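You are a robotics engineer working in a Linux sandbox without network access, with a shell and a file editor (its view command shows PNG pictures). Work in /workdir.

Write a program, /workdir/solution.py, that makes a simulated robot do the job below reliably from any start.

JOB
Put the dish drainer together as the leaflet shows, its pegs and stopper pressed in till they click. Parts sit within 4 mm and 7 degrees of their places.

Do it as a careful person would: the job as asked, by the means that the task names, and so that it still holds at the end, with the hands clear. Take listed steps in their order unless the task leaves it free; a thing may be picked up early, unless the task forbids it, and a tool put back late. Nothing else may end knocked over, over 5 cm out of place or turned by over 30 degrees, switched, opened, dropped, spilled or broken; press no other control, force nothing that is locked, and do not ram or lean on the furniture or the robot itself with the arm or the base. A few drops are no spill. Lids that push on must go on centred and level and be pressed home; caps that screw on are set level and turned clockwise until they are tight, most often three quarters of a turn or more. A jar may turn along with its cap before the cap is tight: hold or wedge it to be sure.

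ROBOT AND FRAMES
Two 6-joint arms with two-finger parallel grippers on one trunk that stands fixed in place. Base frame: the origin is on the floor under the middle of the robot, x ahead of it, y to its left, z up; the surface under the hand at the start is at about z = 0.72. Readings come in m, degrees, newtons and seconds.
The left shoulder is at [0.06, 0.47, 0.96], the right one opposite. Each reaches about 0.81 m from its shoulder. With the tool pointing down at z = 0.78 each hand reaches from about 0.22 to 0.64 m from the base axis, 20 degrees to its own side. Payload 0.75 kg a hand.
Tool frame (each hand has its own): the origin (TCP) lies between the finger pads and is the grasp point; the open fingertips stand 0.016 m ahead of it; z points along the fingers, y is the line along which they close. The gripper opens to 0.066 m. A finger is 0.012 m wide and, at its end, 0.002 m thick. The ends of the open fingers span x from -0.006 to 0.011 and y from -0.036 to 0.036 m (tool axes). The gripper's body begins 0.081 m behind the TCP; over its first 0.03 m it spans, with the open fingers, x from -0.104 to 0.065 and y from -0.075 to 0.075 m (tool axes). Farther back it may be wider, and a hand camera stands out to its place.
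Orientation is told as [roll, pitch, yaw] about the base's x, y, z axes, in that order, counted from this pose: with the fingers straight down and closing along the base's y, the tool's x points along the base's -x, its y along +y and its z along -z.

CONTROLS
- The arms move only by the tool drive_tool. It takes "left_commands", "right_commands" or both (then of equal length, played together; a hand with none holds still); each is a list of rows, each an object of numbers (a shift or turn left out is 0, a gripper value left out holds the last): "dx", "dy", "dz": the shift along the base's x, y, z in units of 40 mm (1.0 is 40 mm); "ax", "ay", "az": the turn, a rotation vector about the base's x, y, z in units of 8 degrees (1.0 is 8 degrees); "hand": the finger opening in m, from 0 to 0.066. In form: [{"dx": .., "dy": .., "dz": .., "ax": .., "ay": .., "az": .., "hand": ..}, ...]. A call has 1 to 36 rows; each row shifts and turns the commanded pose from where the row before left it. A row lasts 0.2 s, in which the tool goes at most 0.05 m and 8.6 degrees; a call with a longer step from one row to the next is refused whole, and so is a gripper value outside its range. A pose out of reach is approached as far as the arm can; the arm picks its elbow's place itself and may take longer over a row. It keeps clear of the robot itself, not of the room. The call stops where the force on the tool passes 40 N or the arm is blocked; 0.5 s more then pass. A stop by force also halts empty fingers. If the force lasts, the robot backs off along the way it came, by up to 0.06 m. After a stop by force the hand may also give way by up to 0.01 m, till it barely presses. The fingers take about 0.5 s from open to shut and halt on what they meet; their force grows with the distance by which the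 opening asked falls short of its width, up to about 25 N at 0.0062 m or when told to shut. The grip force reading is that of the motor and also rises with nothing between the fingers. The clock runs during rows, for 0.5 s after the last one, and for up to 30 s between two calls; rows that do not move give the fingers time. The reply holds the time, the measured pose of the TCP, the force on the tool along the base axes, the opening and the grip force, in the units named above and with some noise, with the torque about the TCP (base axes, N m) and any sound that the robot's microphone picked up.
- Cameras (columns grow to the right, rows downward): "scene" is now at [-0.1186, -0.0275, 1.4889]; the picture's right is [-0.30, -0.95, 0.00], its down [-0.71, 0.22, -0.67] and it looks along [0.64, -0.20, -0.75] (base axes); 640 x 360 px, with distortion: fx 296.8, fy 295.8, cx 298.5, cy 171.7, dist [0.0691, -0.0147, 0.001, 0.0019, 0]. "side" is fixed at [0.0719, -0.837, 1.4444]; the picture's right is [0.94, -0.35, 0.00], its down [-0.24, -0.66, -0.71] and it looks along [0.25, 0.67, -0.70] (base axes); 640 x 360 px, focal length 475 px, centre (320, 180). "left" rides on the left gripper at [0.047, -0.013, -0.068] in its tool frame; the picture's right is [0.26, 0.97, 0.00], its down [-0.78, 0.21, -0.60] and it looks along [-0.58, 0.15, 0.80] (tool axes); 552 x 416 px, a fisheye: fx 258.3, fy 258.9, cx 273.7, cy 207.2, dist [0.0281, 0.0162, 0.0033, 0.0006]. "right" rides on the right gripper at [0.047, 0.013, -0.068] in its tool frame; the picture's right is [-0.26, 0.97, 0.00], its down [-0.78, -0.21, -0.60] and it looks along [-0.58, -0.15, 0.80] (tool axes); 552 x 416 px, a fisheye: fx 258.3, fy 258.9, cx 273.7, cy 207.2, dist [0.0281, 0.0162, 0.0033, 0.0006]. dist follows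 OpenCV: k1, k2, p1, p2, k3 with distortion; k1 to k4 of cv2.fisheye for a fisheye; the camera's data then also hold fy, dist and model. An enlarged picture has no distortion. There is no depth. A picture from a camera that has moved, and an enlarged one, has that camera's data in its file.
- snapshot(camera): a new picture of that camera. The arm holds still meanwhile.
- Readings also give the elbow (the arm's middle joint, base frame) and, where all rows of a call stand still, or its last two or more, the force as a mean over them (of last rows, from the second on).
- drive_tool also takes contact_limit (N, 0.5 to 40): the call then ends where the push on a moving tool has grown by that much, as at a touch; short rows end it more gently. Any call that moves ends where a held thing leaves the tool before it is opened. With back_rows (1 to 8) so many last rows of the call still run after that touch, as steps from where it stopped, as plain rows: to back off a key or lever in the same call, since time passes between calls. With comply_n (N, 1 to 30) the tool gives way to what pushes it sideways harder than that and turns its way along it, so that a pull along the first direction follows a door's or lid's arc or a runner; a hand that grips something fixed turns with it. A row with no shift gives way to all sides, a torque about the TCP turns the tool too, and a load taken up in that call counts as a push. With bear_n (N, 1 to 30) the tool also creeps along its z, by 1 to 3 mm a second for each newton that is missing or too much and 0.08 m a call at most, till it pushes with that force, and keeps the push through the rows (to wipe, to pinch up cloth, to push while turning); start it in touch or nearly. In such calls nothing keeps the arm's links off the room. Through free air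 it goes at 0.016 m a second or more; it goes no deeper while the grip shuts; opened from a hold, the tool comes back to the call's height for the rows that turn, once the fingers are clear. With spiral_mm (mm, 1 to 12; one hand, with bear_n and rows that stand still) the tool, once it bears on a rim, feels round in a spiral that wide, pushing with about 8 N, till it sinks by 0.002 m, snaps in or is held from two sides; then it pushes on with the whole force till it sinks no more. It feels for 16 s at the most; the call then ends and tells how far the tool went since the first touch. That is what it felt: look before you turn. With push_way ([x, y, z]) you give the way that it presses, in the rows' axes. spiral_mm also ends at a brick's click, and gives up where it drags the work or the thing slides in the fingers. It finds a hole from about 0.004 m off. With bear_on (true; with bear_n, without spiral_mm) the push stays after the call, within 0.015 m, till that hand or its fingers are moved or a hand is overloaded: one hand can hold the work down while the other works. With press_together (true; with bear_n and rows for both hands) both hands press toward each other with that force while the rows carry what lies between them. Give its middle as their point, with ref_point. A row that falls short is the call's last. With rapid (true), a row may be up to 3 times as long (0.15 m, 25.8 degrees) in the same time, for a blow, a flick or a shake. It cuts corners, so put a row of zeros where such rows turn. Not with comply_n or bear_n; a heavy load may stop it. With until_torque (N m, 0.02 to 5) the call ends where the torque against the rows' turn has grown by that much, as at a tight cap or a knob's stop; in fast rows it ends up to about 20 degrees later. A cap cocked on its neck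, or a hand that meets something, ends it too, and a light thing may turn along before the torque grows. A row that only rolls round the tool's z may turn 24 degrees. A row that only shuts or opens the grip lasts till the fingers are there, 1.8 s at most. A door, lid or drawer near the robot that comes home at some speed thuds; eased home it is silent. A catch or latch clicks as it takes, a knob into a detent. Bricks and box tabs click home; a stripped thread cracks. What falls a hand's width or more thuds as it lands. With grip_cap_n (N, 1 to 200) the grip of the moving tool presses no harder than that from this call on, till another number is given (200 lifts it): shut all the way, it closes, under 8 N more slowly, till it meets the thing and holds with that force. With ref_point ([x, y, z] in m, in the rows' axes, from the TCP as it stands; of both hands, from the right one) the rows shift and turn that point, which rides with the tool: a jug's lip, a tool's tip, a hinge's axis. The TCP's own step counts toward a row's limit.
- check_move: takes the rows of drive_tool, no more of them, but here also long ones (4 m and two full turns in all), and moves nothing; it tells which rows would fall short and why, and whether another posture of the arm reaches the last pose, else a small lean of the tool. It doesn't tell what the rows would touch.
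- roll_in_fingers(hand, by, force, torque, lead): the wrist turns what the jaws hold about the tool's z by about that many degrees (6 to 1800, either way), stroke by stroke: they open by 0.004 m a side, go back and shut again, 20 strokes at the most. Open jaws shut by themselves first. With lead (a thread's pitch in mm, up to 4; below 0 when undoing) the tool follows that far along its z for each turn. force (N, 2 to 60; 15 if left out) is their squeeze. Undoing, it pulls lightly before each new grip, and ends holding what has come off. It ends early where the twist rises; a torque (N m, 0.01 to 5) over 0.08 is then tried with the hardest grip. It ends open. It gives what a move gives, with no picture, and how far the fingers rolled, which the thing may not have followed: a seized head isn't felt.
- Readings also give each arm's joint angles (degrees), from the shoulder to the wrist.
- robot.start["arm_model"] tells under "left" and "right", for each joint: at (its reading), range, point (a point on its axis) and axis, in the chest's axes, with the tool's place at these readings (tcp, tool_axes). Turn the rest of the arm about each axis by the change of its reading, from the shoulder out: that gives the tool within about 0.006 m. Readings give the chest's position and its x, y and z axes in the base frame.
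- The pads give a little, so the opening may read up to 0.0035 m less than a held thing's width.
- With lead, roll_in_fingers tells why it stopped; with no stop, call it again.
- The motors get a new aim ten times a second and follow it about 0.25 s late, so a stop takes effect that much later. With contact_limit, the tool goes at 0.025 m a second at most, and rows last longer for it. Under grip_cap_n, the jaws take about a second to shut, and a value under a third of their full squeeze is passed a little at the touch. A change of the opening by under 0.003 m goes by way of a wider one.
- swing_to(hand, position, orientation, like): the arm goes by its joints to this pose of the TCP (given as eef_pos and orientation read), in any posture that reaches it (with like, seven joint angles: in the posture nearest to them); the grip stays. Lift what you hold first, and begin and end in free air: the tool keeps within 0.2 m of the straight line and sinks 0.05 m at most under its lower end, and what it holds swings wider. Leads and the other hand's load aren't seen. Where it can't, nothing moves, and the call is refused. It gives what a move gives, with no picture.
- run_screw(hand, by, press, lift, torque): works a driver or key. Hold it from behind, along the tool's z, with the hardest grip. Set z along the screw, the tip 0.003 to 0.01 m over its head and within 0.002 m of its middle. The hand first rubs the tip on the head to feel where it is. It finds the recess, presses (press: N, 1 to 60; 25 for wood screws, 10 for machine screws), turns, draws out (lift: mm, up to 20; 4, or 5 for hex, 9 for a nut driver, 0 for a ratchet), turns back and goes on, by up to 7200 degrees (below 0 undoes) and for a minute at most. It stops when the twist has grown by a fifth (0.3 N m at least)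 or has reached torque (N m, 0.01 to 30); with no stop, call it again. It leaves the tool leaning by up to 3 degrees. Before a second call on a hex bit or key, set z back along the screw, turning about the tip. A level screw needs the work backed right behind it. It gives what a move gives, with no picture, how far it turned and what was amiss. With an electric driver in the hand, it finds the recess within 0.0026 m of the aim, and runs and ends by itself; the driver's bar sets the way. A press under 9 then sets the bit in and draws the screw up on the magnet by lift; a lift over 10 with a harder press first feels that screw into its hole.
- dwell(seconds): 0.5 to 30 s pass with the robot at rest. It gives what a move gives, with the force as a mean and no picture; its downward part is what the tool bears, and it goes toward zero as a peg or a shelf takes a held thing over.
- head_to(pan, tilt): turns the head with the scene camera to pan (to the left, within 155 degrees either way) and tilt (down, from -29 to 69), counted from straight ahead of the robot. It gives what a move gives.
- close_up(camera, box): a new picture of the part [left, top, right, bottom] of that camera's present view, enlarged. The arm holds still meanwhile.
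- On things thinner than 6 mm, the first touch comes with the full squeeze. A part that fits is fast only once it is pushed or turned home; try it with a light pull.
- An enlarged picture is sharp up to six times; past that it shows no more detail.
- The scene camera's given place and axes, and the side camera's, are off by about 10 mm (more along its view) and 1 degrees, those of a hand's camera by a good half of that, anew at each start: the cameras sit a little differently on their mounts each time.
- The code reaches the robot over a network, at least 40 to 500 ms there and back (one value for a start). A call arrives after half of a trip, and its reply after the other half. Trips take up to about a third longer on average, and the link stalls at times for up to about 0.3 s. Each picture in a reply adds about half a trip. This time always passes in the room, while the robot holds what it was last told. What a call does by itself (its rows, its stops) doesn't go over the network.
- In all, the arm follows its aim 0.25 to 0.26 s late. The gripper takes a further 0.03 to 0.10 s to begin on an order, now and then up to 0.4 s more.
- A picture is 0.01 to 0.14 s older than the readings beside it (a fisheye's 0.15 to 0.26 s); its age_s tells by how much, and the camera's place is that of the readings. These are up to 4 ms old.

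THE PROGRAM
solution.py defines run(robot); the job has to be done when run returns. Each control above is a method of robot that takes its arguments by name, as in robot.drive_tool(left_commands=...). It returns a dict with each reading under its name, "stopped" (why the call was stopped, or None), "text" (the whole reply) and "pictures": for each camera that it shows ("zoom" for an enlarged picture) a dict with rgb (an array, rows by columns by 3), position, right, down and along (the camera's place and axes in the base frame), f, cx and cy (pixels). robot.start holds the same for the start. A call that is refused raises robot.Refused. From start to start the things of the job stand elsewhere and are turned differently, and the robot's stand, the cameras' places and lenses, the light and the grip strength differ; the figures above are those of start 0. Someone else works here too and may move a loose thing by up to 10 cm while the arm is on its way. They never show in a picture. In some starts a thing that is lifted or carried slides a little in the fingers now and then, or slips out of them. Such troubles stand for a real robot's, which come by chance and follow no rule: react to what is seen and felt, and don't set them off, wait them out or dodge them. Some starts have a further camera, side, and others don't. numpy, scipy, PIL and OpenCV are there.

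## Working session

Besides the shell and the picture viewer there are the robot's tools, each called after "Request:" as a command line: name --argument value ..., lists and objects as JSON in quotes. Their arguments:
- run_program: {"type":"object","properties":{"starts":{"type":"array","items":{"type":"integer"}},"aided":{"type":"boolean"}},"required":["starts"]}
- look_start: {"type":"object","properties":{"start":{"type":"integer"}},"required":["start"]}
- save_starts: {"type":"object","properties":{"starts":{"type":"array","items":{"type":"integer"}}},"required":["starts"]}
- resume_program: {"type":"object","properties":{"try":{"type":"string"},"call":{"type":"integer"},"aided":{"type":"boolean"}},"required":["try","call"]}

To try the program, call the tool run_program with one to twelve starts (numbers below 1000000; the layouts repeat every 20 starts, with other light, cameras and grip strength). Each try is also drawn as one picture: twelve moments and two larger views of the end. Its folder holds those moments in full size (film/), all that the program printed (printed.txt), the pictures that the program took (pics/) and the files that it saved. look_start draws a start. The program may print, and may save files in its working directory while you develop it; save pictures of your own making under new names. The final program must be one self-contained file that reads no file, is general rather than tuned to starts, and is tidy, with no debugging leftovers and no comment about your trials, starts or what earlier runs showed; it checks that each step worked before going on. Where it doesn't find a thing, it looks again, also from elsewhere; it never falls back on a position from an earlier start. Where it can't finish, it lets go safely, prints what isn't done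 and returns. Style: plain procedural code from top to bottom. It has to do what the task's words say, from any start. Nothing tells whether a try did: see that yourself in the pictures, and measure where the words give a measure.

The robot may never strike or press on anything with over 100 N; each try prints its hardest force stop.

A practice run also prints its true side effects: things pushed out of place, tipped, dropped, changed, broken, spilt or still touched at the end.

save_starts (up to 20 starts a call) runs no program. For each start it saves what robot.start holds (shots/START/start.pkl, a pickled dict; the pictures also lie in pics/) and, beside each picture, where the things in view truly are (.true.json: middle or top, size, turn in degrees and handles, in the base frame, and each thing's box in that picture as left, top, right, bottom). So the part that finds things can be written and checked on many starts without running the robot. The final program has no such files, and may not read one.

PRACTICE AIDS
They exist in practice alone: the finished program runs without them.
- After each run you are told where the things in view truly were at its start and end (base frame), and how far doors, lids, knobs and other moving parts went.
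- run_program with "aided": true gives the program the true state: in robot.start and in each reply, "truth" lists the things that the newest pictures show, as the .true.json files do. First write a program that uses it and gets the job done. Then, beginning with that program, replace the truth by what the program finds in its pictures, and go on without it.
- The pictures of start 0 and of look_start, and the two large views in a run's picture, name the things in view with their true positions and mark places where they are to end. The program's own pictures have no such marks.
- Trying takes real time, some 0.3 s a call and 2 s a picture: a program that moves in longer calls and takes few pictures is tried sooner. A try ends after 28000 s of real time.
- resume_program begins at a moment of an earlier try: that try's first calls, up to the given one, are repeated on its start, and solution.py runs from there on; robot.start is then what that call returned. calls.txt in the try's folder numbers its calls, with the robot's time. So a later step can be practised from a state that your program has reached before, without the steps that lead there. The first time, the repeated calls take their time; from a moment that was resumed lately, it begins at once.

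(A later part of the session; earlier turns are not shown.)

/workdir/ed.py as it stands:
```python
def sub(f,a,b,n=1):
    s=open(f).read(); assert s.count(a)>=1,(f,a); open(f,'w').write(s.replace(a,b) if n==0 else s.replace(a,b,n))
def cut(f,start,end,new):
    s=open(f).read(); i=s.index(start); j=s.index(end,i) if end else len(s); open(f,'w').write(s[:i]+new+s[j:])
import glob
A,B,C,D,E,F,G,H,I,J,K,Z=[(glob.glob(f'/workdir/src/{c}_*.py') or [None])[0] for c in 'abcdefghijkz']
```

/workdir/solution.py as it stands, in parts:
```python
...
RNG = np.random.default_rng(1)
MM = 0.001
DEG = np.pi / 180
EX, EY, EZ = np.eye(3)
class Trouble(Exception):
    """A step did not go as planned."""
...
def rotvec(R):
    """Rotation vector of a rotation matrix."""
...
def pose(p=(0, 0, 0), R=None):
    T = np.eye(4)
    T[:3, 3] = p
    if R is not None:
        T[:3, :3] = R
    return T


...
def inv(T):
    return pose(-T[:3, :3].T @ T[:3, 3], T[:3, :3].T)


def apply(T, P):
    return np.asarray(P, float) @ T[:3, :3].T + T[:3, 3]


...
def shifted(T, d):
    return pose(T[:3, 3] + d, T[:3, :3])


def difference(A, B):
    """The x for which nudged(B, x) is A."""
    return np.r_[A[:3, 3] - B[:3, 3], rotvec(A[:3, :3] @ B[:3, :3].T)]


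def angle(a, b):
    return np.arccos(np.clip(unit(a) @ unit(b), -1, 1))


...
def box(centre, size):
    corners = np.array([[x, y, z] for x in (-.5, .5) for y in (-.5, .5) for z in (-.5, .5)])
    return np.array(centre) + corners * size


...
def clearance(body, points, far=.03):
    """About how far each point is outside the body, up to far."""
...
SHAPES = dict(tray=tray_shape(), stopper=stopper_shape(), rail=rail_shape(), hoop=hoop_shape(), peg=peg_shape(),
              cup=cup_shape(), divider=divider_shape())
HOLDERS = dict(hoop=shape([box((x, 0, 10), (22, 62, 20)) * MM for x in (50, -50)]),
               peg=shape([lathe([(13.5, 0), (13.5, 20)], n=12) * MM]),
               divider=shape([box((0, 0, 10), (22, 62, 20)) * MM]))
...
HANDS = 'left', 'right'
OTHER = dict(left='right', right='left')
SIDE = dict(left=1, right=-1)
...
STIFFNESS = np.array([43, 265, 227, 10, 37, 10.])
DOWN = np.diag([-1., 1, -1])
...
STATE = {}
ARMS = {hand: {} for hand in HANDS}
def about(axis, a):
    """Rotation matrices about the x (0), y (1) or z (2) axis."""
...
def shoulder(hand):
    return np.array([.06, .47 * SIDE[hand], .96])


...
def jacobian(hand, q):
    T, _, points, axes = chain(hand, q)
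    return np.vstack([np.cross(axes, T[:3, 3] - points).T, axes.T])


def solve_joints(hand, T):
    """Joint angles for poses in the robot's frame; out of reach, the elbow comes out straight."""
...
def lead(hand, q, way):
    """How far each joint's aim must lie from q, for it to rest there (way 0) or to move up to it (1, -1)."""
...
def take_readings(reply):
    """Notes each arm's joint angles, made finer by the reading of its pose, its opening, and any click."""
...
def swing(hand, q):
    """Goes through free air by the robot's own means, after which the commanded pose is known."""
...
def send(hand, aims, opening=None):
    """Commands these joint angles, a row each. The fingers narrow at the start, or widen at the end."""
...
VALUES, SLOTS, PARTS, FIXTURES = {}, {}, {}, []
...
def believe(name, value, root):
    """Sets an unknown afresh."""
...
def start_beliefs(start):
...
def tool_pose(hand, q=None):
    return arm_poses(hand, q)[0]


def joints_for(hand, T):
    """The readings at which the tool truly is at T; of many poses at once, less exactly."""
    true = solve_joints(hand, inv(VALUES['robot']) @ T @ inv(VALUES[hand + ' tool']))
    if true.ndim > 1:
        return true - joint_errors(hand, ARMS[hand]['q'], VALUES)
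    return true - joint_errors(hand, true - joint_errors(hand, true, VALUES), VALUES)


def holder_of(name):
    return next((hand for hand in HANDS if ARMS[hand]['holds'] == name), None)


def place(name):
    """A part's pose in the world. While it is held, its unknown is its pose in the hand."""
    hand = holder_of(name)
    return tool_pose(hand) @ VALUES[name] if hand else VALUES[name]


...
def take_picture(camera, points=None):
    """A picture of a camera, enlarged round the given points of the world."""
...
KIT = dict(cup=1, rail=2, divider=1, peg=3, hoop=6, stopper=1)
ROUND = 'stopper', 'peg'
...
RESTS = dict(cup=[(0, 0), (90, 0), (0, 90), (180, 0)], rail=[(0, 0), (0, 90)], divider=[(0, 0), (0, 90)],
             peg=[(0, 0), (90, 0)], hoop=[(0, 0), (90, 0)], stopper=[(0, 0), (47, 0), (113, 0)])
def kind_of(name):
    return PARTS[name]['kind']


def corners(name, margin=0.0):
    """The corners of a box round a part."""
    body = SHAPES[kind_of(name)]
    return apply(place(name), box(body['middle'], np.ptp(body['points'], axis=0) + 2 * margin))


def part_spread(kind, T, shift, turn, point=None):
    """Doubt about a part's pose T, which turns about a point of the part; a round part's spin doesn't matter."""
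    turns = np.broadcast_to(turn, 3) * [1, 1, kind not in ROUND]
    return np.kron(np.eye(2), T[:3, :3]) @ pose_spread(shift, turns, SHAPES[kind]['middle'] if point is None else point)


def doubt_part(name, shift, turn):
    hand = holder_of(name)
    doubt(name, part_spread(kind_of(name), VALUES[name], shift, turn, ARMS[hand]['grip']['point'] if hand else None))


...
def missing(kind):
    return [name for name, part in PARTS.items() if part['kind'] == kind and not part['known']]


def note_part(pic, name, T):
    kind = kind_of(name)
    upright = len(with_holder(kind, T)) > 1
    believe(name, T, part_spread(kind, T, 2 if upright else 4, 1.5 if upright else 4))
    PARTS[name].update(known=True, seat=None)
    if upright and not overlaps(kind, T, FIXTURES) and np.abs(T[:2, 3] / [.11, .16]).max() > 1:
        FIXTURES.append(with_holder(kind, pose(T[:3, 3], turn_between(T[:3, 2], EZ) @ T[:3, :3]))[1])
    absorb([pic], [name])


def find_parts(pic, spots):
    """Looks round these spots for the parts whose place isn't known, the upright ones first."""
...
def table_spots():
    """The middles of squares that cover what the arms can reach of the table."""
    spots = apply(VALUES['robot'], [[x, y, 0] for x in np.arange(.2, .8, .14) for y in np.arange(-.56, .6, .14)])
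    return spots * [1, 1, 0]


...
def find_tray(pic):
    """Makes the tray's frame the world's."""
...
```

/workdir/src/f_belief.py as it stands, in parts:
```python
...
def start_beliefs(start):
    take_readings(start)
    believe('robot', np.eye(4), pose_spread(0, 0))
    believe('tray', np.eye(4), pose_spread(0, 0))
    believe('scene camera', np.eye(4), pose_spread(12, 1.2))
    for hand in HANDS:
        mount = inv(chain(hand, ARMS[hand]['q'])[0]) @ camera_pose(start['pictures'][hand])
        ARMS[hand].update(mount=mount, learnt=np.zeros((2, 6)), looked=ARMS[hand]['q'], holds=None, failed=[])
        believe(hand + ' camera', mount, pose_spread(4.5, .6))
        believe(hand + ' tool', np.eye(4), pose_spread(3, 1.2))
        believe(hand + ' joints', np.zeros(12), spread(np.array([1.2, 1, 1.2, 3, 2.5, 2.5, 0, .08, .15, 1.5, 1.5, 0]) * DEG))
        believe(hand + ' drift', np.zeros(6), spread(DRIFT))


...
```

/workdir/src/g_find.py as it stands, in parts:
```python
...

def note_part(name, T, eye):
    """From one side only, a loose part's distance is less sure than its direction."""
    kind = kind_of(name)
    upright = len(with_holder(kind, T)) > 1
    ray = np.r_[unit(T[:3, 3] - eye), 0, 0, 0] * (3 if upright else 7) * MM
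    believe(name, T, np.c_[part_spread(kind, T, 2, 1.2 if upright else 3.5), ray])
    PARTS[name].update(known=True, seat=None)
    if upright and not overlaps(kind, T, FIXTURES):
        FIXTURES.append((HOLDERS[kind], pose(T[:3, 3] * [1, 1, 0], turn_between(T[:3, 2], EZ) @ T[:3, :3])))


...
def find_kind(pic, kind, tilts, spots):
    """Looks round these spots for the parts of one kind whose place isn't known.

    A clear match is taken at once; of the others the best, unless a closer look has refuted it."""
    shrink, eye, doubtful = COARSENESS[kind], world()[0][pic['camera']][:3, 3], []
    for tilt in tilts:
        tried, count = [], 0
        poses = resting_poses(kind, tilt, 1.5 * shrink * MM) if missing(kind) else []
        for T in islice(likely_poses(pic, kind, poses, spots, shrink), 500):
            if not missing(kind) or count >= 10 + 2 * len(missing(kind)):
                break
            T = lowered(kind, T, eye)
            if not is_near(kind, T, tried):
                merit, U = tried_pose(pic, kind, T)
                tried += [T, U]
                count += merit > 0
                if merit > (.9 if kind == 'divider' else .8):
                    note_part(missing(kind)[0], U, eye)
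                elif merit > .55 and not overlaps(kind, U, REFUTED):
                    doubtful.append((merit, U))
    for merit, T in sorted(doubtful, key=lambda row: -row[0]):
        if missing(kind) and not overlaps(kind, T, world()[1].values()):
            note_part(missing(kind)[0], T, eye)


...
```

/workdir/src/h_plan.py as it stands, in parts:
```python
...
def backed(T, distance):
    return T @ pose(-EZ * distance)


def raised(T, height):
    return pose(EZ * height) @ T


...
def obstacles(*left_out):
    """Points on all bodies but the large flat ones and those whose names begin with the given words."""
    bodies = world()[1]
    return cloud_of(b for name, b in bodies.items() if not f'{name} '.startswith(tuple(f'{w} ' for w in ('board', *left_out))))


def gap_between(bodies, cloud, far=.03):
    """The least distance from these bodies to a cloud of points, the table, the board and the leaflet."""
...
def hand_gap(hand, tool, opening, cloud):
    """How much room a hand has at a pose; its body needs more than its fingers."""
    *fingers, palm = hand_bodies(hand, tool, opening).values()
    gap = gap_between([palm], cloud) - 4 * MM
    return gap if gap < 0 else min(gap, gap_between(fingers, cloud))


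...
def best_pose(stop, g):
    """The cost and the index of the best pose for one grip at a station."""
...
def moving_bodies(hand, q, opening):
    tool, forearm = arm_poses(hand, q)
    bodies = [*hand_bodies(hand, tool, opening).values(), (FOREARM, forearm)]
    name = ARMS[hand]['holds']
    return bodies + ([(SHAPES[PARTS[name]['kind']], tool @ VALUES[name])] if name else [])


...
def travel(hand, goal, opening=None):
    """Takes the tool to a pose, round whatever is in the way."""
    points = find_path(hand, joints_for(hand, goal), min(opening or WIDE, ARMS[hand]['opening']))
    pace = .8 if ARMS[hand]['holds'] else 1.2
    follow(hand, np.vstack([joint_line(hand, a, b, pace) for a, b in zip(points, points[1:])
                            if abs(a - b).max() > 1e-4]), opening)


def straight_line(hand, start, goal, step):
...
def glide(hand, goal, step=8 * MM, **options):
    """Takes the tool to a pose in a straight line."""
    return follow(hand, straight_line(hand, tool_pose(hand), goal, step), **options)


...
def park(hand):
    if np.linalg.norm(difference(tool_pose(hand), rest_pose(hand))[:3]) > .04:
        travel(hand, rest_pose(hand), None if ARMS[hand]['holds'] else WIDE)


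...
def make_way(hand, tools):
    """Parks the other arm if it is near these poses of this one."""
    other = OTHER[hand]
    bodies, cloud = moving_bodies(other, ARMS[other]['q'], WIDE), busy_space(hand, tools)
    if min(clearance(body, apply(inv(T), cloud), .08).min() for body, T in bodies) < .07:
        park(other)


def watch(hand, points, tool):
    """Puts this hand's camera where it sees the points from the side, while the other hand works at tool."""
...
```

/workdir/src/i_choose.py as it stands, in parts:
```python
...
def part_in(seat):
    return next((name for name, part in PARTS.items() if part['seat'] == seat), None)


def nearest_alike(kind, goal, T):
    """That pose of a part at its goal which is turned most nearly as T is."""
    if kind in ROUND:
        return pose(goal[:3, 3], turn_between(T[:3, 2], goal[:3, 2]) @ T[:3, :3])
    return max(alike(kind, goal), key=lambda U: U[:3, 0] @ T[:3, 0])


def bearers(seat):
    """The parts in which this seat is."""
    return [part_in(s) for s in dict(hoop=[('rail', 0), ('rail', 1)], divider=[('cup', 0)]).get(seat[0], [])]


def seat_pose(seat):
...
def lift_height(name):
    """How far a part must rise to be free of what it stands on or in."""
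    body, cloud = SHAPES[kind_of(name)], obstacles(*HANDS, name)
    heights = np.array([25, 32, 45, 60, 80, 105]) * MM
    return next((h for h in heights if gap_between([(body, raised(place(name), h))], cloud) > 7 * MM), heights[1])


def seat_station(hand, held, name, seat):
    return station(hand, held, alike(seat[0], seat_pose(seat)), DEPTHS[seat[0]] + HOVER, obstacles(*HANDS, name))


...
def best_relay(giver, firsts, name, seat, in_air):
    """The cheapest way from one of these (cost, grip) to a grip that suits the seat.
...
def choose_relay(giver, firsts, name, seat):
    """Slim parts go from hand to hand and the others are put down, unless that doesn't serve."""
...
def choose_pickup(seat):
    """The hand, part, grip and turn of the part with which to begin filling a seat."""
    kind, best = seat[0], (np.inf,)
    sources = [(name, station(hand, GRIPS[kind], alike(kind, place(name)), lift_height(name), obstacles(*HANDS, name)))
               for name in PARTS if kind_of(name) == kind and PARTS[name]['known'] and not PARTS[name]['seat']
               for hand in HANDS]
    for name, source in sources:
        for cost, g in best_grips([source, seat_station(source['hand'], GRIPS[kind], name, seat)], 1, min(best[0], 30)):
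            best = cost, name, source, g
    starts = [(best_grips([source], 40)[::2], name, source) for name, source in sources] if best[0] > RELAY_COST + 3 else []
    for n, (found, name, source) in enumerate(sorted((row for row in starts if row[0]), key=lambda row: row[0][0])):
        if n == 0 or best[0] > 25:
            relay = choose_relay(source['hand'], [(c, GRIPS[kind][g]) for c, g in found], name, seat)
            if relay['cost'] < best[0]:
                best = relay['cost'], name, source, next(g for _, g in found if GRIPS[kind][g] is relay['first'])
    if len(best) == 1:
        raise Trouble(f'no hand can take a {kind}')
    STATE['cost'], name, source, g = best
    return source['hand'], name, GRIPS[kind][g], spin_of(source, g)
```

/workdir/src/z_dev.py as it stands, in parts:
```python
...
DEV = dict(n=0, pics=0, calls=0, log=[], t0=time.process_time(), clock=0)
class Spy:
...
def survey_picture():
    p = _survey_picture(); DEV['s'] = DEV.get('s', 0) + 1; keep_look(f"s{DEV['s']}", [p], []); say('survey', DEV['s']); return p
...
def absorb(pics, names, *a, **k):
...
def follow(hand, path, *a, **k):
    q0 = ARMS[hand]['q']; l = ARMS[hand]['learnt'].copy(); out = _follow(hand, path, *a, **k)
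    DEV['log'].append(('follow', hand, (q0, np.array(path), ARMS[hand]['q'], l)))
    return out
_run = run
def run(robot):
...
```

```bash
cd /workdir && cat > src/j_act.py <<'EOF'


# ---------------------------------------------------------------- handling the parts

DOUBTS = (2.5, 5), (6, 10), (12, 18)
COMFORTABLE_REACH, PULL = .56, 43 * MM


def see(name, cameras, helpers=(), points=None):
    """Looks at a part and at others that help to judge its place, with ever more doubt about any that is amiss.

    Tells whether the part is where it should be, or at least hidden."""
    pics = [take_picture(camera, corners(name, 25 * MM) if points is None else points) for camera in cameras]
    names = [*helpers, name]
    doubts = {n: list(DOUBTS if n in (name, 'tray') else DOUBTS[:1]) for n in names}
    while True:
        amiss = next((n for n, verdict in absorb(pics, names).items() if verdict == 'amiss'), None)
        if amiss is None:
            return True
        if doubts[amiss]:
            step = doubts[amiss].pop(0)
            doubt_part(amiss, *step)
            if PARTS[amiss]['seat'] and 'tray' in names:
                doubt_part('tray', *DOUBTS[0])
        elif amiss == name:
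            return False
        elif amiss == 'tray':
            raise Trouble('the tray is not where it was')
        else:
            names.remove(amiss)


def forget(name):
    PARTS[name].update(known=False, seat=None)
    STATE['surveyed'] = False


def see_loose(name, cameras, helpers=()):
    if not see(name, cameras, helpers):
        if not holder_of(name):
            forget(name)
        raise Trouble(f'the {name} is not where it was')


def is_holding(hand):
    arm = ARMS[hand]
    return arm['opening'] > .8 * MM and -5 * MM < arm['opening'] - arm['grip']['width'] < 3.5 * MM


def see_held(hand, cameras, helpers=(), points=None, slip=(.2, .5)):
    name = ARMS[hand]['holds']
    doubt_part(name, *slip)
    if not is_holding(hand) or not see(name, cameras, helpers, points):
        ARMS[hand]['unsure'] = True
        raise Trouble(f'the {name} has slipped in the {hand} hand')


def set_fingers(hand, opening):
    take_readings(STATE['robot'].drive_tool(**{hand + '_commands': [dict(hand=float(opening)), dict(dz=0), dict(dz=0)]}))


def peck(hand, goal, way, distance, step=2 * MM, free=True):
    """Goes to a pose from some distance along way, so that every joint takes up its play before the end."""
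    start = shifted(goal, way * distance)
    path = straight_line(hand, start, goal, step)
    change = path[-1] - joints_for(hand, start)
    slack = np.where(change > 0, 1, -1) * np.maximum(.35 * DEG - abs(change), 0)
    first = joints_for(hand, start) - slack
    clear = joints_for(hand, shifted(tool_pose(hand), way * max(0, (start - tool_pose(hand))[:3, 3] @ way)))
    path = path - np.outer(np.clip(1 - np.arange(1, len(path) + 1) / (.5 * len(path)), 0, 1), slack)
    follow(hand, np.vstack([(ARMS[hand]['q'] + clear) / 2, clear, first, first, path]), free=free)


def neighbours(name):
    """The two nearest parts that stand close to this one."""
    cloud = apply(place(name), SHAPES[kind_of(name)]['cloud'])
    gaps = [(clearance(SHAPES[kind_of(n)], apply(inv(place(n)), cloud), .1).min(), n)
            for n, part in PARTS.items() if n not in (name, 'tray') and part['known']]
    return [n for gap, n in sorted(gaps)[:2] if gap < .08]


def pick_up(hand, name, grip, spin):
    """Takes a part from where it stands, or from the other hand."""
    arm, giver = ARMS[hand], holder_of(name)

    def target():
        return place(name) @ spin @ grip['T']

    if not giver:
        make_way(hand, [target(), backed(target(), BACK)])
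    arm['failed'].append(joints_for(hand, target()))
    arm['grip'] = grip
    travel(hand, backed(target(), BACK), grip['opening'])
    see_loose(name, [hand, giver or 'scene'], neighbours(name))
    if hand_gap(hand, target(), grip['opening'], obstacles(hand, name)) < -2 * MM:
        raise Trouble(f'there is no room to take the {name} this way')
    glide(hand, backed(target(), 22 * MM))
    see_loose(name, [hand])
    for _ in range(4):
        peck(hand, target(), -target()[:3, 2], 20 * MM, 4 * MM)
        see_loose(name, [hand])
        miss = difference(tool_pose(hand), target())
        if np.linalg.norm(miss[:3]) < 2 * MM and np.linalg.norm(miss[3:]) < 2.5 * DEG:
            break
    in_hand, rise = inv(tool_pose(hand)) @ place(name) @ spin, lift_height(name)
    set_fingers(hand, 0)
    if not is_holding(hand):
        doubt_part(name, *DOUBTS[1])
        raise Trouble(f'the {hand} hand has missed the {name}')
    if giver:
        set_fingers(giver, ARMS[giver]['grip']['opening'])
        ARMS[giver]['holds'] = None
    arm.update(holds=name, unsure=False)
    believe(name, shifted(in_hand, -EY * apply(in_hand, grip['point'])[1]), np.zeros((6, 6)))
    doubt_part(name, 1, 2.5)
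    if giver:
        glide(giver, backed(tool_pose(giver), BACK), 6 * MM)
    else:
        glide(hand, raised(tool_pose(hand), rise), 4 * MM)
    see_held(hand, [hand])
    arm['failed'].pop()
    STATE['snapped'] = False


def let_go(hand):
    arm = ARMS[hand]
    name, T = arm['holds'], place(arm['holds'])
    set_fingers(hand, arm['grip']['opening'])
    arm['holds'] = None
    believe(name, T, part_spread(kind_of(name), T, 1.2, 2))


def put_down(hand, T):
    """Sets the held part down at a free place."""
    name = ARMS[hand]['holds']
    make_way(hand, [T @ inv(VALUES[name]), raised(T, .08) @ inv(VALUES[name])])
    travel(hand, raised(T, 25 * MM) @ inv(VALUES[name]))
    doubt_part(name, .7, 1.5)
    see(name, [hand, 'scene'])
    glide(hand, raised(T, -2 * MM) @ inv(VALUES[name]), 2.5 * MM, free=False)
    let_go(hand)
    glide(hand, backed(tool_pose(hand), BACK), 6 * MM)
    doubt_part(name, *DOUBTS[0])
    see_loose(name, [hand, 'scene'])


def hand_over(giver, relay):
    name, taker = ARMS[giver]['holds'], OTHER[giver]
    tool = relay['pose'] @ inv(VALUES[name])
    make_way(giver, [tool])
    travel(giver, tool)
    see_held(giver, [giver, 'scene'], slip=(.7, 1.5))
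    pick_up(taker, name, relay['grip'], relay['spin'])


def misfit(name, seat):
    """How far each foot of a part is from where it would be in the seat."""
    kind, T = seat[0], place(name)
    return apply(T, FEET[kind]) - apply(nearest_alike(kind, seat_pose(seat), T), FEET[kind])


def sits_well(name, seat):
    return (np.linalg.norm(misfit(name, seat), axis=1).max() < 3.2 * MM
            and angle(place(name)[:3, 2], seat_pose(seat)[:3, 2]) < 5.5 * DEG)


def tool_over(name, seat, height):
    """The pose of the tool that has the held part this high over its place in the seat."""
    return raised(nearest_alike(seat[0], seat_pose(seat), place(name)), height) @ inv(VALUES[name])


def push(hand, goal, force):
    """Goes to a pose nearby, and bears straight down with about this force if it is held up."""
    start, q = ARMS[hand]['q'], joints_for(hand, goal)
    step = q - start - jacobian(hand, q)[2] * force / STIFFNESS
    way = np.sign(step) * (abs(step) > .1 * DEG)
    rows = 4 + int(np.linalg.norm(difference(goal, tool_pose(hand))[:3]) / (2.5 * MM))
    send(hand, [start + step * min(1, k / rows) + lead(hand, q, way) for k in range(1, rows + 3)])


def press_home(hand, name, seat):
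    """Takes a part that has found its way in down to the bottom, pressing harder only where it sticks."""
    clicks, force, step = seat[0] in ROUND, 1.0, 4 * MM
    while force < (18 if clicks else 7) and not (clicks and STATE['snapped']):
        height = misfit(name, seat)[:, 2].mean()
        push(hand, tool_over(name, seat, max(height - step, -1.5 * MM)), force)
        sunk = height - misfit(name, seat)[:, 2].mean()
        if height - sunk < 1.5 * MM and force > 2 and not clicks:
            break
        if sunk < 1.5 * MM or height - sunk < 1.5 * MM:
            force += 2
        step = np.clip(2 * sunk, 2.5 * MM, 5 * MM if clicks else 16 * MM)
    send(hand, [ARMS[hand]['q'] + lead(hand, ARMS[hand]['q'], 0)] * 2)
    doubt_part('tray', .3, .5)


def draw_tray_nearer(hand, name):
    """Slides a tray that stands too far off along the board, by the rail that has just gone in."""
    start, way = tool_pose(hand), -EX * (PULL + VALUES['tray'][0, 3])
    glide(hand, shifted(start, way), 2 * MM, free=False)
    VALUES['tray'] = shifted(VALUES['tray'], (tool_pose(hand) - start)[:3, 3] * [1, 1, 0])
    doubt_part('tray', 4, 6)


def insert(hand, name, seat, goal):
    """Brings the held part to its seat, finds the way in under the cameras' eyes, and presses it home."""
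    kind, arm, helpers = seat[0], ARMS[hand], ['tray', *bearers(seat)]
    depth, hover = DEPTHS[kind], raised(goal, DEPTHS[kind] + HOVER) @ inv(VALUES[name])

    def round_feet(size):
        return np.vstack([box(p, size) for p in apply(raised(seat_pose(seat), depth + 4 * MM), FEET[kind])])

    def have_a_look(*slip):
        see_held(hand, cameras, helpers, np.vstack([corners(name, 8 * MM), round_feet((.06, .06, .03))]), *slip)

    def is_in():
        return misfit(name, seat)[:, 2].max() < depth - 2.8 * MM

    cameras = [hand, 'scene'] + [OTHER[hand]] * watch(OTHER[hand], round_feet((.02, .02, .004)), hover)
    arm['failed'].append(joints_for(hand, hover))
    travel(hand, hover)
    have_a_look((.7, 1.5))
    peck(hand, tool_over(name, seat, depth + 4 * MM), EZ, 8 * MM)
    have_a_look()
    for attempt in range(12):
        peck(hand, tool_over(name, seat, depth - 5 * MM), EZ, 11 * MM, 1.5 * MM, False)
        if is_in() or attempt % 2:
            have_a_look()
        if is_in():
            break
    else:
        raise Trouble(f'the {name} does not find its way in')
    for _ in range(2):
        press_home(hand, name, seat)
        have_a_look((1, 1.5))
        if STATE['snapped'] or kind not in ROUND and misfit(name, seat)[:, 2].max() < 2 * MM:
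            break
    if seat == ('rail', 0) and -VALUES['robot'][0, 3] > COMFORTABLE_REACH and sits_well(name, seat):
        draw_tray_nearer(hand, name)
        have_a_look((1, 1.5))
    leave_in_seat(hand, name, seat, cameras)
    arm['failed'].pop()


def leave_in_seat(hand, name, seat, cameras):
    """Lets go of a part, and notes it as seated if it has clicked or is seen to sit well."""
    def note_seated(T):
        PARTS[name]['seat'] = seat
        believe(name, inv(VALUES['tray']) @ T, part_spread(seat[0], T, .4, .6))

    let_go(hand)
    if seat[0] in ROUND and STATE['snapped']:
        note_seated(seat_pose(seat))
    glide(hand, backed(tool_pose(hand), BACK), 6 * MM)
    if not PARTS[name]['seat']:
        see_loose(name, cameras, ['tray', *bearers(seat)])
        if not sits_well(name, seat) or seat[0] in ROUND and misfit(name, seat)[0, 2] > .8 * MM:
            raise Trouble(f'the {name} does not sit well')
        note_seated(place(name))
EOF
cat > src/k_run.py <<'EOF'


# ---------------------------------------------------------------- the job

def calibrate(hand):
    """Learns where this hand's camera and fingers truly are, from views of the fingers and the tray."""
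    s = SIDE[hand]
    for x, y, yaw, tilt, opening in ((-.12, .17, 0, 0, 66), (-.1, .12, 40, 20, 40), (-.05, .12, -50, 25, 18)):
        R = about(2, -50 * s * DEG) @ about(1, -tilt * DEG) @ about(2, yaw * s * DEG) @ DOWN
        travel(hand, pose([x, y * s, .17], R), opening * MM)
        pic = take_picture(hand)
        absorb([pic], [hand + ' finger 1', hand + ' finger -1'])
        seen = absorb([pic], ['tray'])['tray'] == 'seen'
    park(hand)
    ARMS[hand]['calibrated'] = seen


def survey():
    """Looks over the table from the head, with the arms out of the way, for whatever is missing."""
    first = not PARTS['tray']['known']
    for hand in HANDS:
        if first:
            swing(hand, solve_joints(hand, pose([.33, .6 * SIDE[hand], 1.05], DOWN)))
        else:
            park(hand)
    if first:
        STATE['robot'].head_to(pan=-3 + RNG.uniform(-2, 2), tilt=52)
    pic = survey_picture()
    if first:
        find_tray(pic)
    if not PARTS['tray']['known']:
        raise Trouble('the tray is not to be seen')
    find_parts(pic, table_spots(), not first)
    STATE['surveyed'] = True


def look_closer(kind, spot):
    """Searches round a spot with a hand's camera, and tells whether one could be brought there."""
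    for hand in sorted(HANDS, key=lambda h: np.linalg.norm(apply(VALUES['robot'], shoulder(h)) - spot)):
        if watch(hand, box(spot + EZ * .02, (.04, .04, .03)), tool_pose(OTHER[hand])):
            find_kind(take_picture(hand, box(spot + EZ * .04, (.16, .16, .1))), kind, RESTS[kind], [spot])
            return True
    return False


def inspect(name):
    """Checks from near by a part that the head's camera did not make out clearly."""
    kind, T = kind_of(name), place(name)
    PARTS[name]['known'] = False
    unknown = missing(kind)
    if not look_closer(kind, apply(T, SHAPES[kind]['middle']) * [1, 1, 0]):
        PARTS[name]['known'] = True
    if missing(kind) == unknown:
        REFUTED.append((SHAPES[kind], T))
        forget(name)
    for n in unknown:
        PARTS[n]['sure'] = True


def take_stock(kind):
    """Makes sure of where the loose parts are, and above all one of this kind."""
    for name in loose_parts(*KIT):
        if kind_of(name) not in HOLDERS and not see(name, ['scene']):
            forget(name)
    for _ in range(3):
        if not STATE['surveyed']:
            survey()
        for name in loose_parts(*KIT):
            if not PARTS[name]['sure']:
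                inspect(name)
    for spot in sorted(table_spots(), key=np.linalg.norm)[:30]:
        if not loose_parts(kind):
            look_closer(kind, spot)


def advance(seat):
    """Takes the next step towards filling a seat."""
    hand = next((hand for hand in HANDS if ARMS[hand]['holds']), None)
    if hand is None:
        take_stock(seat[0])
        return pick_up(*choose_pickup(seat))
    name = ARMS[hand]['holds']
    if seat[0] in ROUND and STATE['snapped']:
        return leave_in_seat(hand, name, seat, [hand, 'scene'])
    grip = dict(ARMS[hand]['grip'], T=inv(VALUES[name]), cost=0)
    goal = seat_station(hand, [grip], name, seat)
    cost, k = best_pose(goal, 0)
    if ARMS[hand]['unsure']:
        relay = best_relay(hand, [(0, grip)], name, seat, False)
    else:
        relay = choose_relay(hand, [(0, grip)], name, seat) if cost > RELAY_COST + 3 else dict(cost=np.inf)
    if relay['cost'] < cost or ARMS[hand]['unsure'] and relay['cost'] < np.inf:
        return hand_over(hand, relay) if relay['in_air'] else put_down(hand, relay['pose'])
    if cost == np.inf:
        raise Trouble(f'the {hand} hand cannot bring the {name} to its seat')
    insert(hand, name, seat, goal['poses'][k])


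def recover():
    """After a trouble: notes what the hands still hold, and takes them out of tight places."""
    for hand in HANDS:
        arm = ARMS[hand]
        if not arm['aim_known']:
            swing(hand, arm['q'])
        if arm['holds'] and not is_holding(hand):
            forget(arm['holds'])
            arm['holds'] = None
    for hand in sorted(HANDS, key=lambda h: bool(ARMS[h]['holds'])):
        arm, name = ARMS[hand], ARMS[hand]['holds']
        tight = gap_between(moving_bodies(hand, arm['q'], arm['opening']), obstacles(hand, name)) < 10 * MM
        if not name and arm['grip'] and (tight or not STATE['surveyed']):
            set_fingers(hand, max(arm['opening'], arm['grip']['opening']))
            glide(hand, backed(tool_pose(hand), BACK * .7), 5 * MM)
        elif name and tight and not (kind_of(name) in ROUND and STATE['snapped']):
            glide(hand, raised(tool_pose(hand), lift_height(name)), 3 * MM)
    for hand in HANDS:
        if not ARMS[hand]['holds'] and PARTS['tray']['known']:
            park(hand)
    for hand in HANDS:
        if ARMS[hand]['holds'] and ARMS[hand]['unsure']:
            ARMS[hand]['unsure'] = not see(ARMS[hand]['holds'], [hand, 'scene'])


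def check_assembly():
    """With the hands clear, looks once more at every part; tells whether all sit well."""
    for hand in HANDS:
        park(hand)
    for seat in SEATS[::-1]:
        name = part_in(seat)
        if seat[0] in ('hoop', 'cup', 'divider'):
            doubt_part(name, .5, 1)
            if not see(name, ['scene'], ['tray']):
                forget(name)
            elif not sits_well(name, seat):
                believe(name, place(name), part_spread(seat[0], place(name), 2, 3))
                PARTS[name]['seat'] = None
    return all(part_in(seat) for seat in SEATS)


def attempt(step, *arguments):
    """Does a step, and tells whether it went without trouble."""
    try:
        step(*arguments)
        return True
    except (Trouble, STATE['robot'].Refused) as trouble:
        print('Trouble:', trouble)
        return False


def get_ready():
    if not PARTS['tray']['known']:
        survey()
    for hand in HANDS:
        if not ARMS[hand]['calibrated']:
            calibrate(hand)
        if not ARMS[hand]['calibrated']:
            raise Trouble(f"the {hand} hand's camera does not make out the tray")


def clear_hand(hand):
    """Puts down what the hand holds and takes it out of the way."""
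    name = ARMS[hand]['holds']
    if name:
        grip = dict(ARMS[hand]['grip'], T=inv(VALUES[name]), cost=0)
        relay = best_relay(hand, [(0, grip)], name, next(seat for seat in SEATS if not part_in(seat)), False)
        if relay['cost'] < np.inf:
            put_down(hand, relay['pose'])
    park(hand)


def run(robot):
    STATE.update(robot=robot, surveyed=False, snapped=False)
    PARTS.update({name: dict(kind=name.split()[0], known=False, sure=False, seat=None)
                  for name in ['tray'] + [f'{kind} {i + 1}' for kind, count in KIT.items() for i in range(count)]})
    start_beliefs(robot.start)
    ready = any(attempt(get_ready) or not attempt(recover) and False for _ in range(4))
    steps = dict.fromkeys([*SEATS, None], 0)
    while ready:
        seat = next((seat for seat in SEATS if not part_in(seat)), None)
        steps[seat] += 1
        if steps[seat] > (20 if seat else 3):
            break
        if not (attempt(advance, seat) if seat else attempt(check_assembly)):
            any(attempt(recover) for _ in range(3))
        elif seat is None and all(part_in(seat) for seat in SEATS):
            print('The dish drainer is put together.')
            return
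    for hand in HANDS if ready else []:
        any(attempt(clear_hand, hand) or not attempt(recover) and False for _ in range(2))
    print('Not done:', ', '.join(f'{kind} {i + 1}' for kind, i in SEATS if not part_in((kind, i))) or 'the last check')
EOF
cat > e5.py <<'EOF'
from ed import *
sub(F,"holds=None, failed=[])","holds=None, grip=None,\n                          unsure=False, failed=[], calibrated=False, aim_known=False)")
sub(G,"def note_part(name, T, eye):","def loose_parts(*kinds):\n    return [name for name, part in PARTS.items()\n            if part['kind'] in kinds and part['known'] and not part['seat'] and not holder_of(name)]\n\n\ndef note_part(name, T, eye, sure):")
sub(G,"PARTS[name].update(known=True, seat=None)","PARTS[name].update(known=True, sure=sure, seat=None)")
sub(G,"note_part(missing(kind)[0], U, eye)","note_part(missing(kind)[0], U, eye, kind != 'stopper')")
sub(G,"note_part(missing(kind)[0], T, eye)","note_part(missing(kind)[0], T, eye, False)")
sub(I,'''               for name in PARTS if kind_of(name) == kind and PARTS[name]['known'] and not PARTS[name]['seat']
               for hand in HANDS]''','''               for name in loose_parts(kind) for hand in HANDS]''')
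cut(Z,"_run = run",None,'''def wrap(fn, before=None, after=None):
    f = globals()[fn]
    def g(*a, **k):
        if before: say(*before(*a, **k))
        out = f(*a, **k)
        if after: say(*after(out, *a, **k))
        return out
    globals()[fn] = g
def fitline():
    h = next((h for h in HANDS if ARMS[h]['holds']), None); seat = DEV.get('seat')
    if not h or not seat: return ''
    n = ARMS[h]['holds']; m = misfit(n, seat) / MM
    return f"{m.round(1).ravel()} tilt {(place(n)[:2, 2] / DEG).round(1)}" if abs(m[:, :2]).max() < 30 else ''
def last_force(h): return next(r for n, _, r in DEV['log'][::-1] if n == 'drive_tool')[h + '_contact_force']
def _adv(seat): DEV['seat'] = seat; return '=====', seat
wrap('advance', _adv)
wrap('choose_pickup', None, lambda o, seat: ('PICK', o[0], o[1], 'cost %.1f' % STATE['cost'], o[2]['point'] / MM, 'z', (place(o[1]) @ o[3] @ o[2]['T'])[:3, 2], 'at', place(o[1])[:3, 3] / MM, 'axis', place(o[1])[:3, 2]))
wrap('set_fingers', None, lambda o, h, w: ('fingers', h, round(w / MM), '->', round(ARMS[h]['opening'] / MM, 1)))
wrap('peck', None, lambda o, h, goal, *a, **k: ('peck', fitline() or (inv(goal) @ tool_pose(h))[:3, 3] / MM))
wrap('push', None, lambda o, h, goal, f: ('push', f, fitline(), last_force(h)))
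wrap('see_held', None, lambda o, *a, **k: ('held', fitline()))
wrap('hand_over', lambda h, r: ('HANDOVER', h, round(r['cost'], 1), r['grip']['point'] / MM))
wrap('put_down', lambda h, T: ('PUTDOWN', h, T[:3, 3] / MM, T[:3, 2]))
wrap('insert', lambda h, n, seat, G: ('INSERT', h, n, 'z', (G @ inv(VALUES[n]))[:3, 2], 'q', (joints_for(h, G @ inv(VALUES[n])) / DEG).round(0)))
wrap('inspect', lambda n: ('INSPECT', n, place(n)[:3, 3] / MM, place(n)[:3, 2]), lambda o, n: ('inspected', PARTS[n]['known'], place(n)[:3, 3] / MM, place(n)[:3, 2]))
wrap('survey', None, lambda o: ('surveyed; missing', [n for n, p in PARTS.items() if not p['known']], 'unsure', [n for n, p in PARTS.items() if not p['sure']]))
wrap('leave_in_seat', None, lambda o, h, n, seat, c: ('SEATED', n, (misfit(n, seat) / MM).round(1).ravel(), 'tilt', (place(n)[:2, 2] / DEG).round(1), 'tray', (VALUES['tray'][:2, 3] / MM).round(1), round(rotvec(VALUES['tray'][:3, :3])[2] / DEG, 1)))
wrap('recover', lambda: ('RECOVER',))
wrap('check_assembly', lambda: ('CHECK',))
_say = say; LINES = []
def say(*a):
    LINES.append(f"[{DEV['calls']} {DEV['clock']:.0f}s] " + ' '.join(str(x) for x in a)); DEV['out'].write(LINES[-1] + '\\n'); DEV['out'].flush()
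DEV['out'] = sys.stdout
_print = print
def print(*a, **k):
    if DEV['out'] is not sys.stdout: say('PRINT', *a)
    _print(*([f"[{DEV['calls']} {DEV['clock']:.0f}s]"] if DEV['out'] is not sys.stdout else []), *a, **k)
_run = run
def run(robot):
    DEV['out'] = open('out.txt', 'w')
    try: _run(Spy(robot))
    finally:
        open('log.pkl', 'wb').write(zlib.compress(pickle.dumps([(n, a, {k: v for k, v in b.items() if k != 'text'} if isinstance(b, dict) else b) for n, a, b in DEV['log']]))); print('cpu', round(time.process_time() - DEV['t0']))
''')
EOF
python e5.py; cat src/*.py > solution.py; python -c "
import solution" && python -m pyflakes solution.py 2>&1 | head; wc -l solution.py; sed -n 1,5p src/z_dev.py
```

```text
python3.13: No module named pyflakes
2130 solution.py


# ---- development hooks
import pickle, time, os, sys, zlib
np.set_printoptions(precision=2, suppress=True, linewidth=220)
```

Request:
run_program --starts '[200,201]' --aided true

```text
start 200: the program ran to its end; ended at 426 s after 197 calls; force stops 0; side effects: none; picture: runs/017_start200/film.png
truly, at the start (base frame, m): bamboo rail middle [0.255, 0.155, 0.742], turned -96.0 degrees; bamboo rail middle [0.522, -0.369, 0.742], turned 3.0 degrees; plate hoop middle [0.352, 0.2, 0.779], turned -90.0 degrees; plate hoop middle [0.39, 0.2, 0.779], turned -90.0 degrees; plate hoop middle [0.428, 0.2, 0.779], turned -90.0 degrees; plate hoop middle [0.466, 0.2, 0.779], turned -90.0 degrees; plate hoop middle [0.504, 0.2, 0.779], turned -90.0 degrees; plate hoop middle [0.542, 0.2, 0.779], turned -90.0 degrees; cutlery cup middle [0.431, -0.511, 0.773], turned 48.0 degrees; cup divider middle [0.385, -0.325, 0.786], turned -90.0 degrees; glass peg middle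 [0.52, -0.425, 0.792], turned -90.0 degrees; glass peg middle [0.46, -0.425, 0.792], turned -90.0 degrees; glass peg middle [0.4, -0.425, 0.792], turned -90.0 degrees; drain stopper middle [0.32, -0.511, 0.734], turned -139.0 degrees; drainer base middle [0.435, -0.08, 0.742], turned -90.0 degrees; oak work board middle [0.395, -0.08, 0.735], turned -90.0 degrees
truly, at the end (base frame, m): bamboo rail middle [0.357, -0.04, 0.747], turned -90.0 degrees; bamboo rail middle [0.522, -0.369, 0.742], turned 3.0 degrees; plate hoop middle [0.352, 0.2, 0.779], turned -90.0 degrees; plate hoop middle [0.39, 0.2, 0.779], turned -90.0 degrees; plate hoop middle [0.428, 0.2, 0.779], turned -90.0 degrees; plate hoop middle [0.466, 0.2, 0.779], turned -90.0 degrees; plate hoop middle [0.504, 0.2, 0.779], turned -90.0 degrees; plate hoop middle [0.542, 0.2, 0.779], turned -90.0 degrees; cutlery cup middle [0.431, -0.511, 0.773], turned 48.0 degrees; cup divider middle [0.385, -0.325, 0.786], turned -90.0 degrees; glass peg middle [0.52, -0.425, 0.792], turned -90.0 degrees; glass peg middle [0.46, -0.425, 0.792], turned -90.0 degrees; glass peg middle [0.4, -0.425, 0.792], turned -90.0 degrees; drain stopper middle [0.365, -0.196, 0.751], turned -123.0 degrees
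[154 374s] Trouble: no hand can take a rail
[160 396s] Trouble: no hand can take a rail
[163 409s] Trouble: no hand can take a rail
[165 409s] Trouble: no hand can take a rail
[167 409s] Trouble: no hand can take a rail
[169 409s] Trouble: no hand can take a rail
[171 409s] Trouble: no hand can take a rail
[173 409s] Trouble: no hand can take a rail
[175 409s] Trouble: no hand can take a rail
[177 409s] Trouble: no hand can take a rail
[179 409s] Trouble: no hand can take a rail
[181 409s] Trouble: no hand can take a rail
[183 409s] Trouble: no hand can take a rail
[185 409s] Trouble: no hand can take a rail
[187 409s] Trouble: no hand can take a rail
[189 409s] Trouble: no hand can take a rail
[191 409s] Trouble: no hand can take a rail
[193 409s] Trouble: no hand can take a rail
[195 409s] Trouble: no hand can take a rail
[197 409s] Trouble: no hand can take a rail
[197 409s] Not done: rail 2, hoop 1, hoop 2, hoop 3, hoop 4, hoop 5, hoop 6, peg 2, peg 3, peg 1, cup 1, divider 1
[197 409s] cpu 172

start 201: the program ran to its end; ended at 1609 s after 477 calls; force stops 0; side effects: drainer hoop2 is still touched; picture: runs/017_start201/film.png
truly, at the start (base frame, m): bamboo rail middle [0.32, 0.155, 0.742], turned -87.0 degrees; bamboo rail middle [0.32, -0.115, 0.742], turned -92.0 degrees; plate hoop middle [0.402, 0.3, 0.779], turned -90.0 degrees; plate hoop middle [0.44, 0.3, 0.779], turned -90.0 degrees; plate hoop middle [0.478, 0.3, 0.779], turned -90.0 degrees; plate hoop middle [0.516, 0.3, 0.779], turned -90.0 degrees; plate hoop middle [0.554, 0.3, 0.779], turned -90.0 degrees; plate hoop middle [0.592, 0.3, 0.779], turned -90.0 degrees; cutlery cup middle [0.518, -0.239, 0.777], turned -61.0 degrees; cup divider middle [0.435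, -0.225, 0.786], turned -90.0 degrees; glass peg middle [0.57, -0.325, 0.792], turned -90.0 degrees; glass peg middle [0.51, -0.325, 0.792], turned -90.0 degrees; glass peg middle [0.45, -0.325, 0.792], turned -90.0 degrees; drain stopper middle [0.285, -0.345, 0.744], turned 24.0 degrees; oak work board middle [0.445, 0.02, 0.735], turned -90.0 degrees; drainer base middle [0.485, 0.02, 0.742], turned -90.0 degrees
truly, at the end (base frame, m): bamboo rail middle [0.408, 0.06, 0.747], turned -90.0 degrees; bamboo rail middle [0.508, 0.06, 0.747], turned -90.0 degrees; plate hoop middle [0.458, -0.023, 0.784], turned 0.0 degrees; plate hoop middle [0.458, 0.01, 0.784], turned 0.0 degrees; plate hoop middle [0.325, 0.634, 1.0], turned 0.0 degrees; plate hoop middle [0.518, 0.3, 0.779], turned -90.0 degrees; plate hoop middle [0.556, 0.3, 0.779], turned -90.0 degrees; plate hoop middle [0.594, 0.3, 0.779], turned -90.0 degrees; cutlery cup middle [0.518, -0.239, 0.777], turned -61.0 degrees; cup divider middle [0.435, -0.225, 0.786], turned -90.0 degrees; glass peg middle [0.57, -0.325, 0.792], turned -90.0 degrees; glass peg middle [0.51, -0.325, 0.792], turned -90.0 degrees; glass peg middle [0.45, -0.325, 0.792], turned -90.0 degrees; drain stopper middle [0.416, -0.096, 0.751], turned 39.0 degrees
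[196 458s] Trouble: the rail 2 does not find its way in
[365 877s] Trouble: the tray is not where it was
[372 916s] Trouble: the tray is not where it was
[378 952s] Trouble: the tray is not where it was
[384 985s] Trouble: the tray is not where it was
[390 1022s] Trouble: the tray is not where it was
[396 1059s] Trouble: the tray is not where it was
[402 1095s] Trouble: the tray is not where it was
[408 1130s] Trouble: the tray is not where it was
[414 1165s] Trouble: the tray is not where it was
[420 1206s] Trouble: the tray is not where it was
[426 1248s] Trouble: the tray is not where it was
[432 1288s] Trouble: the tray is not where it was
[438 1329s] Trouble: the tray is not where it was
[444 1370s] Trouble: the tray is not where it was
[450 1408s] Trouble: the tray is not where it was
[456 1446s] Trouble: the tray is not where it was
[462 1488s] Trouble: the tray is not where it was
[468 1530s] Trouble: the tray is not where it was
[474 1571s] Trouble: the tray is not where it was
[477 1608s] Not done: hoop 3, hoop 4, hoop 5, hoop 6, peg 2, peg 3, peg 1, cup 1, divider 1
[477 1608s] cpu 556
```

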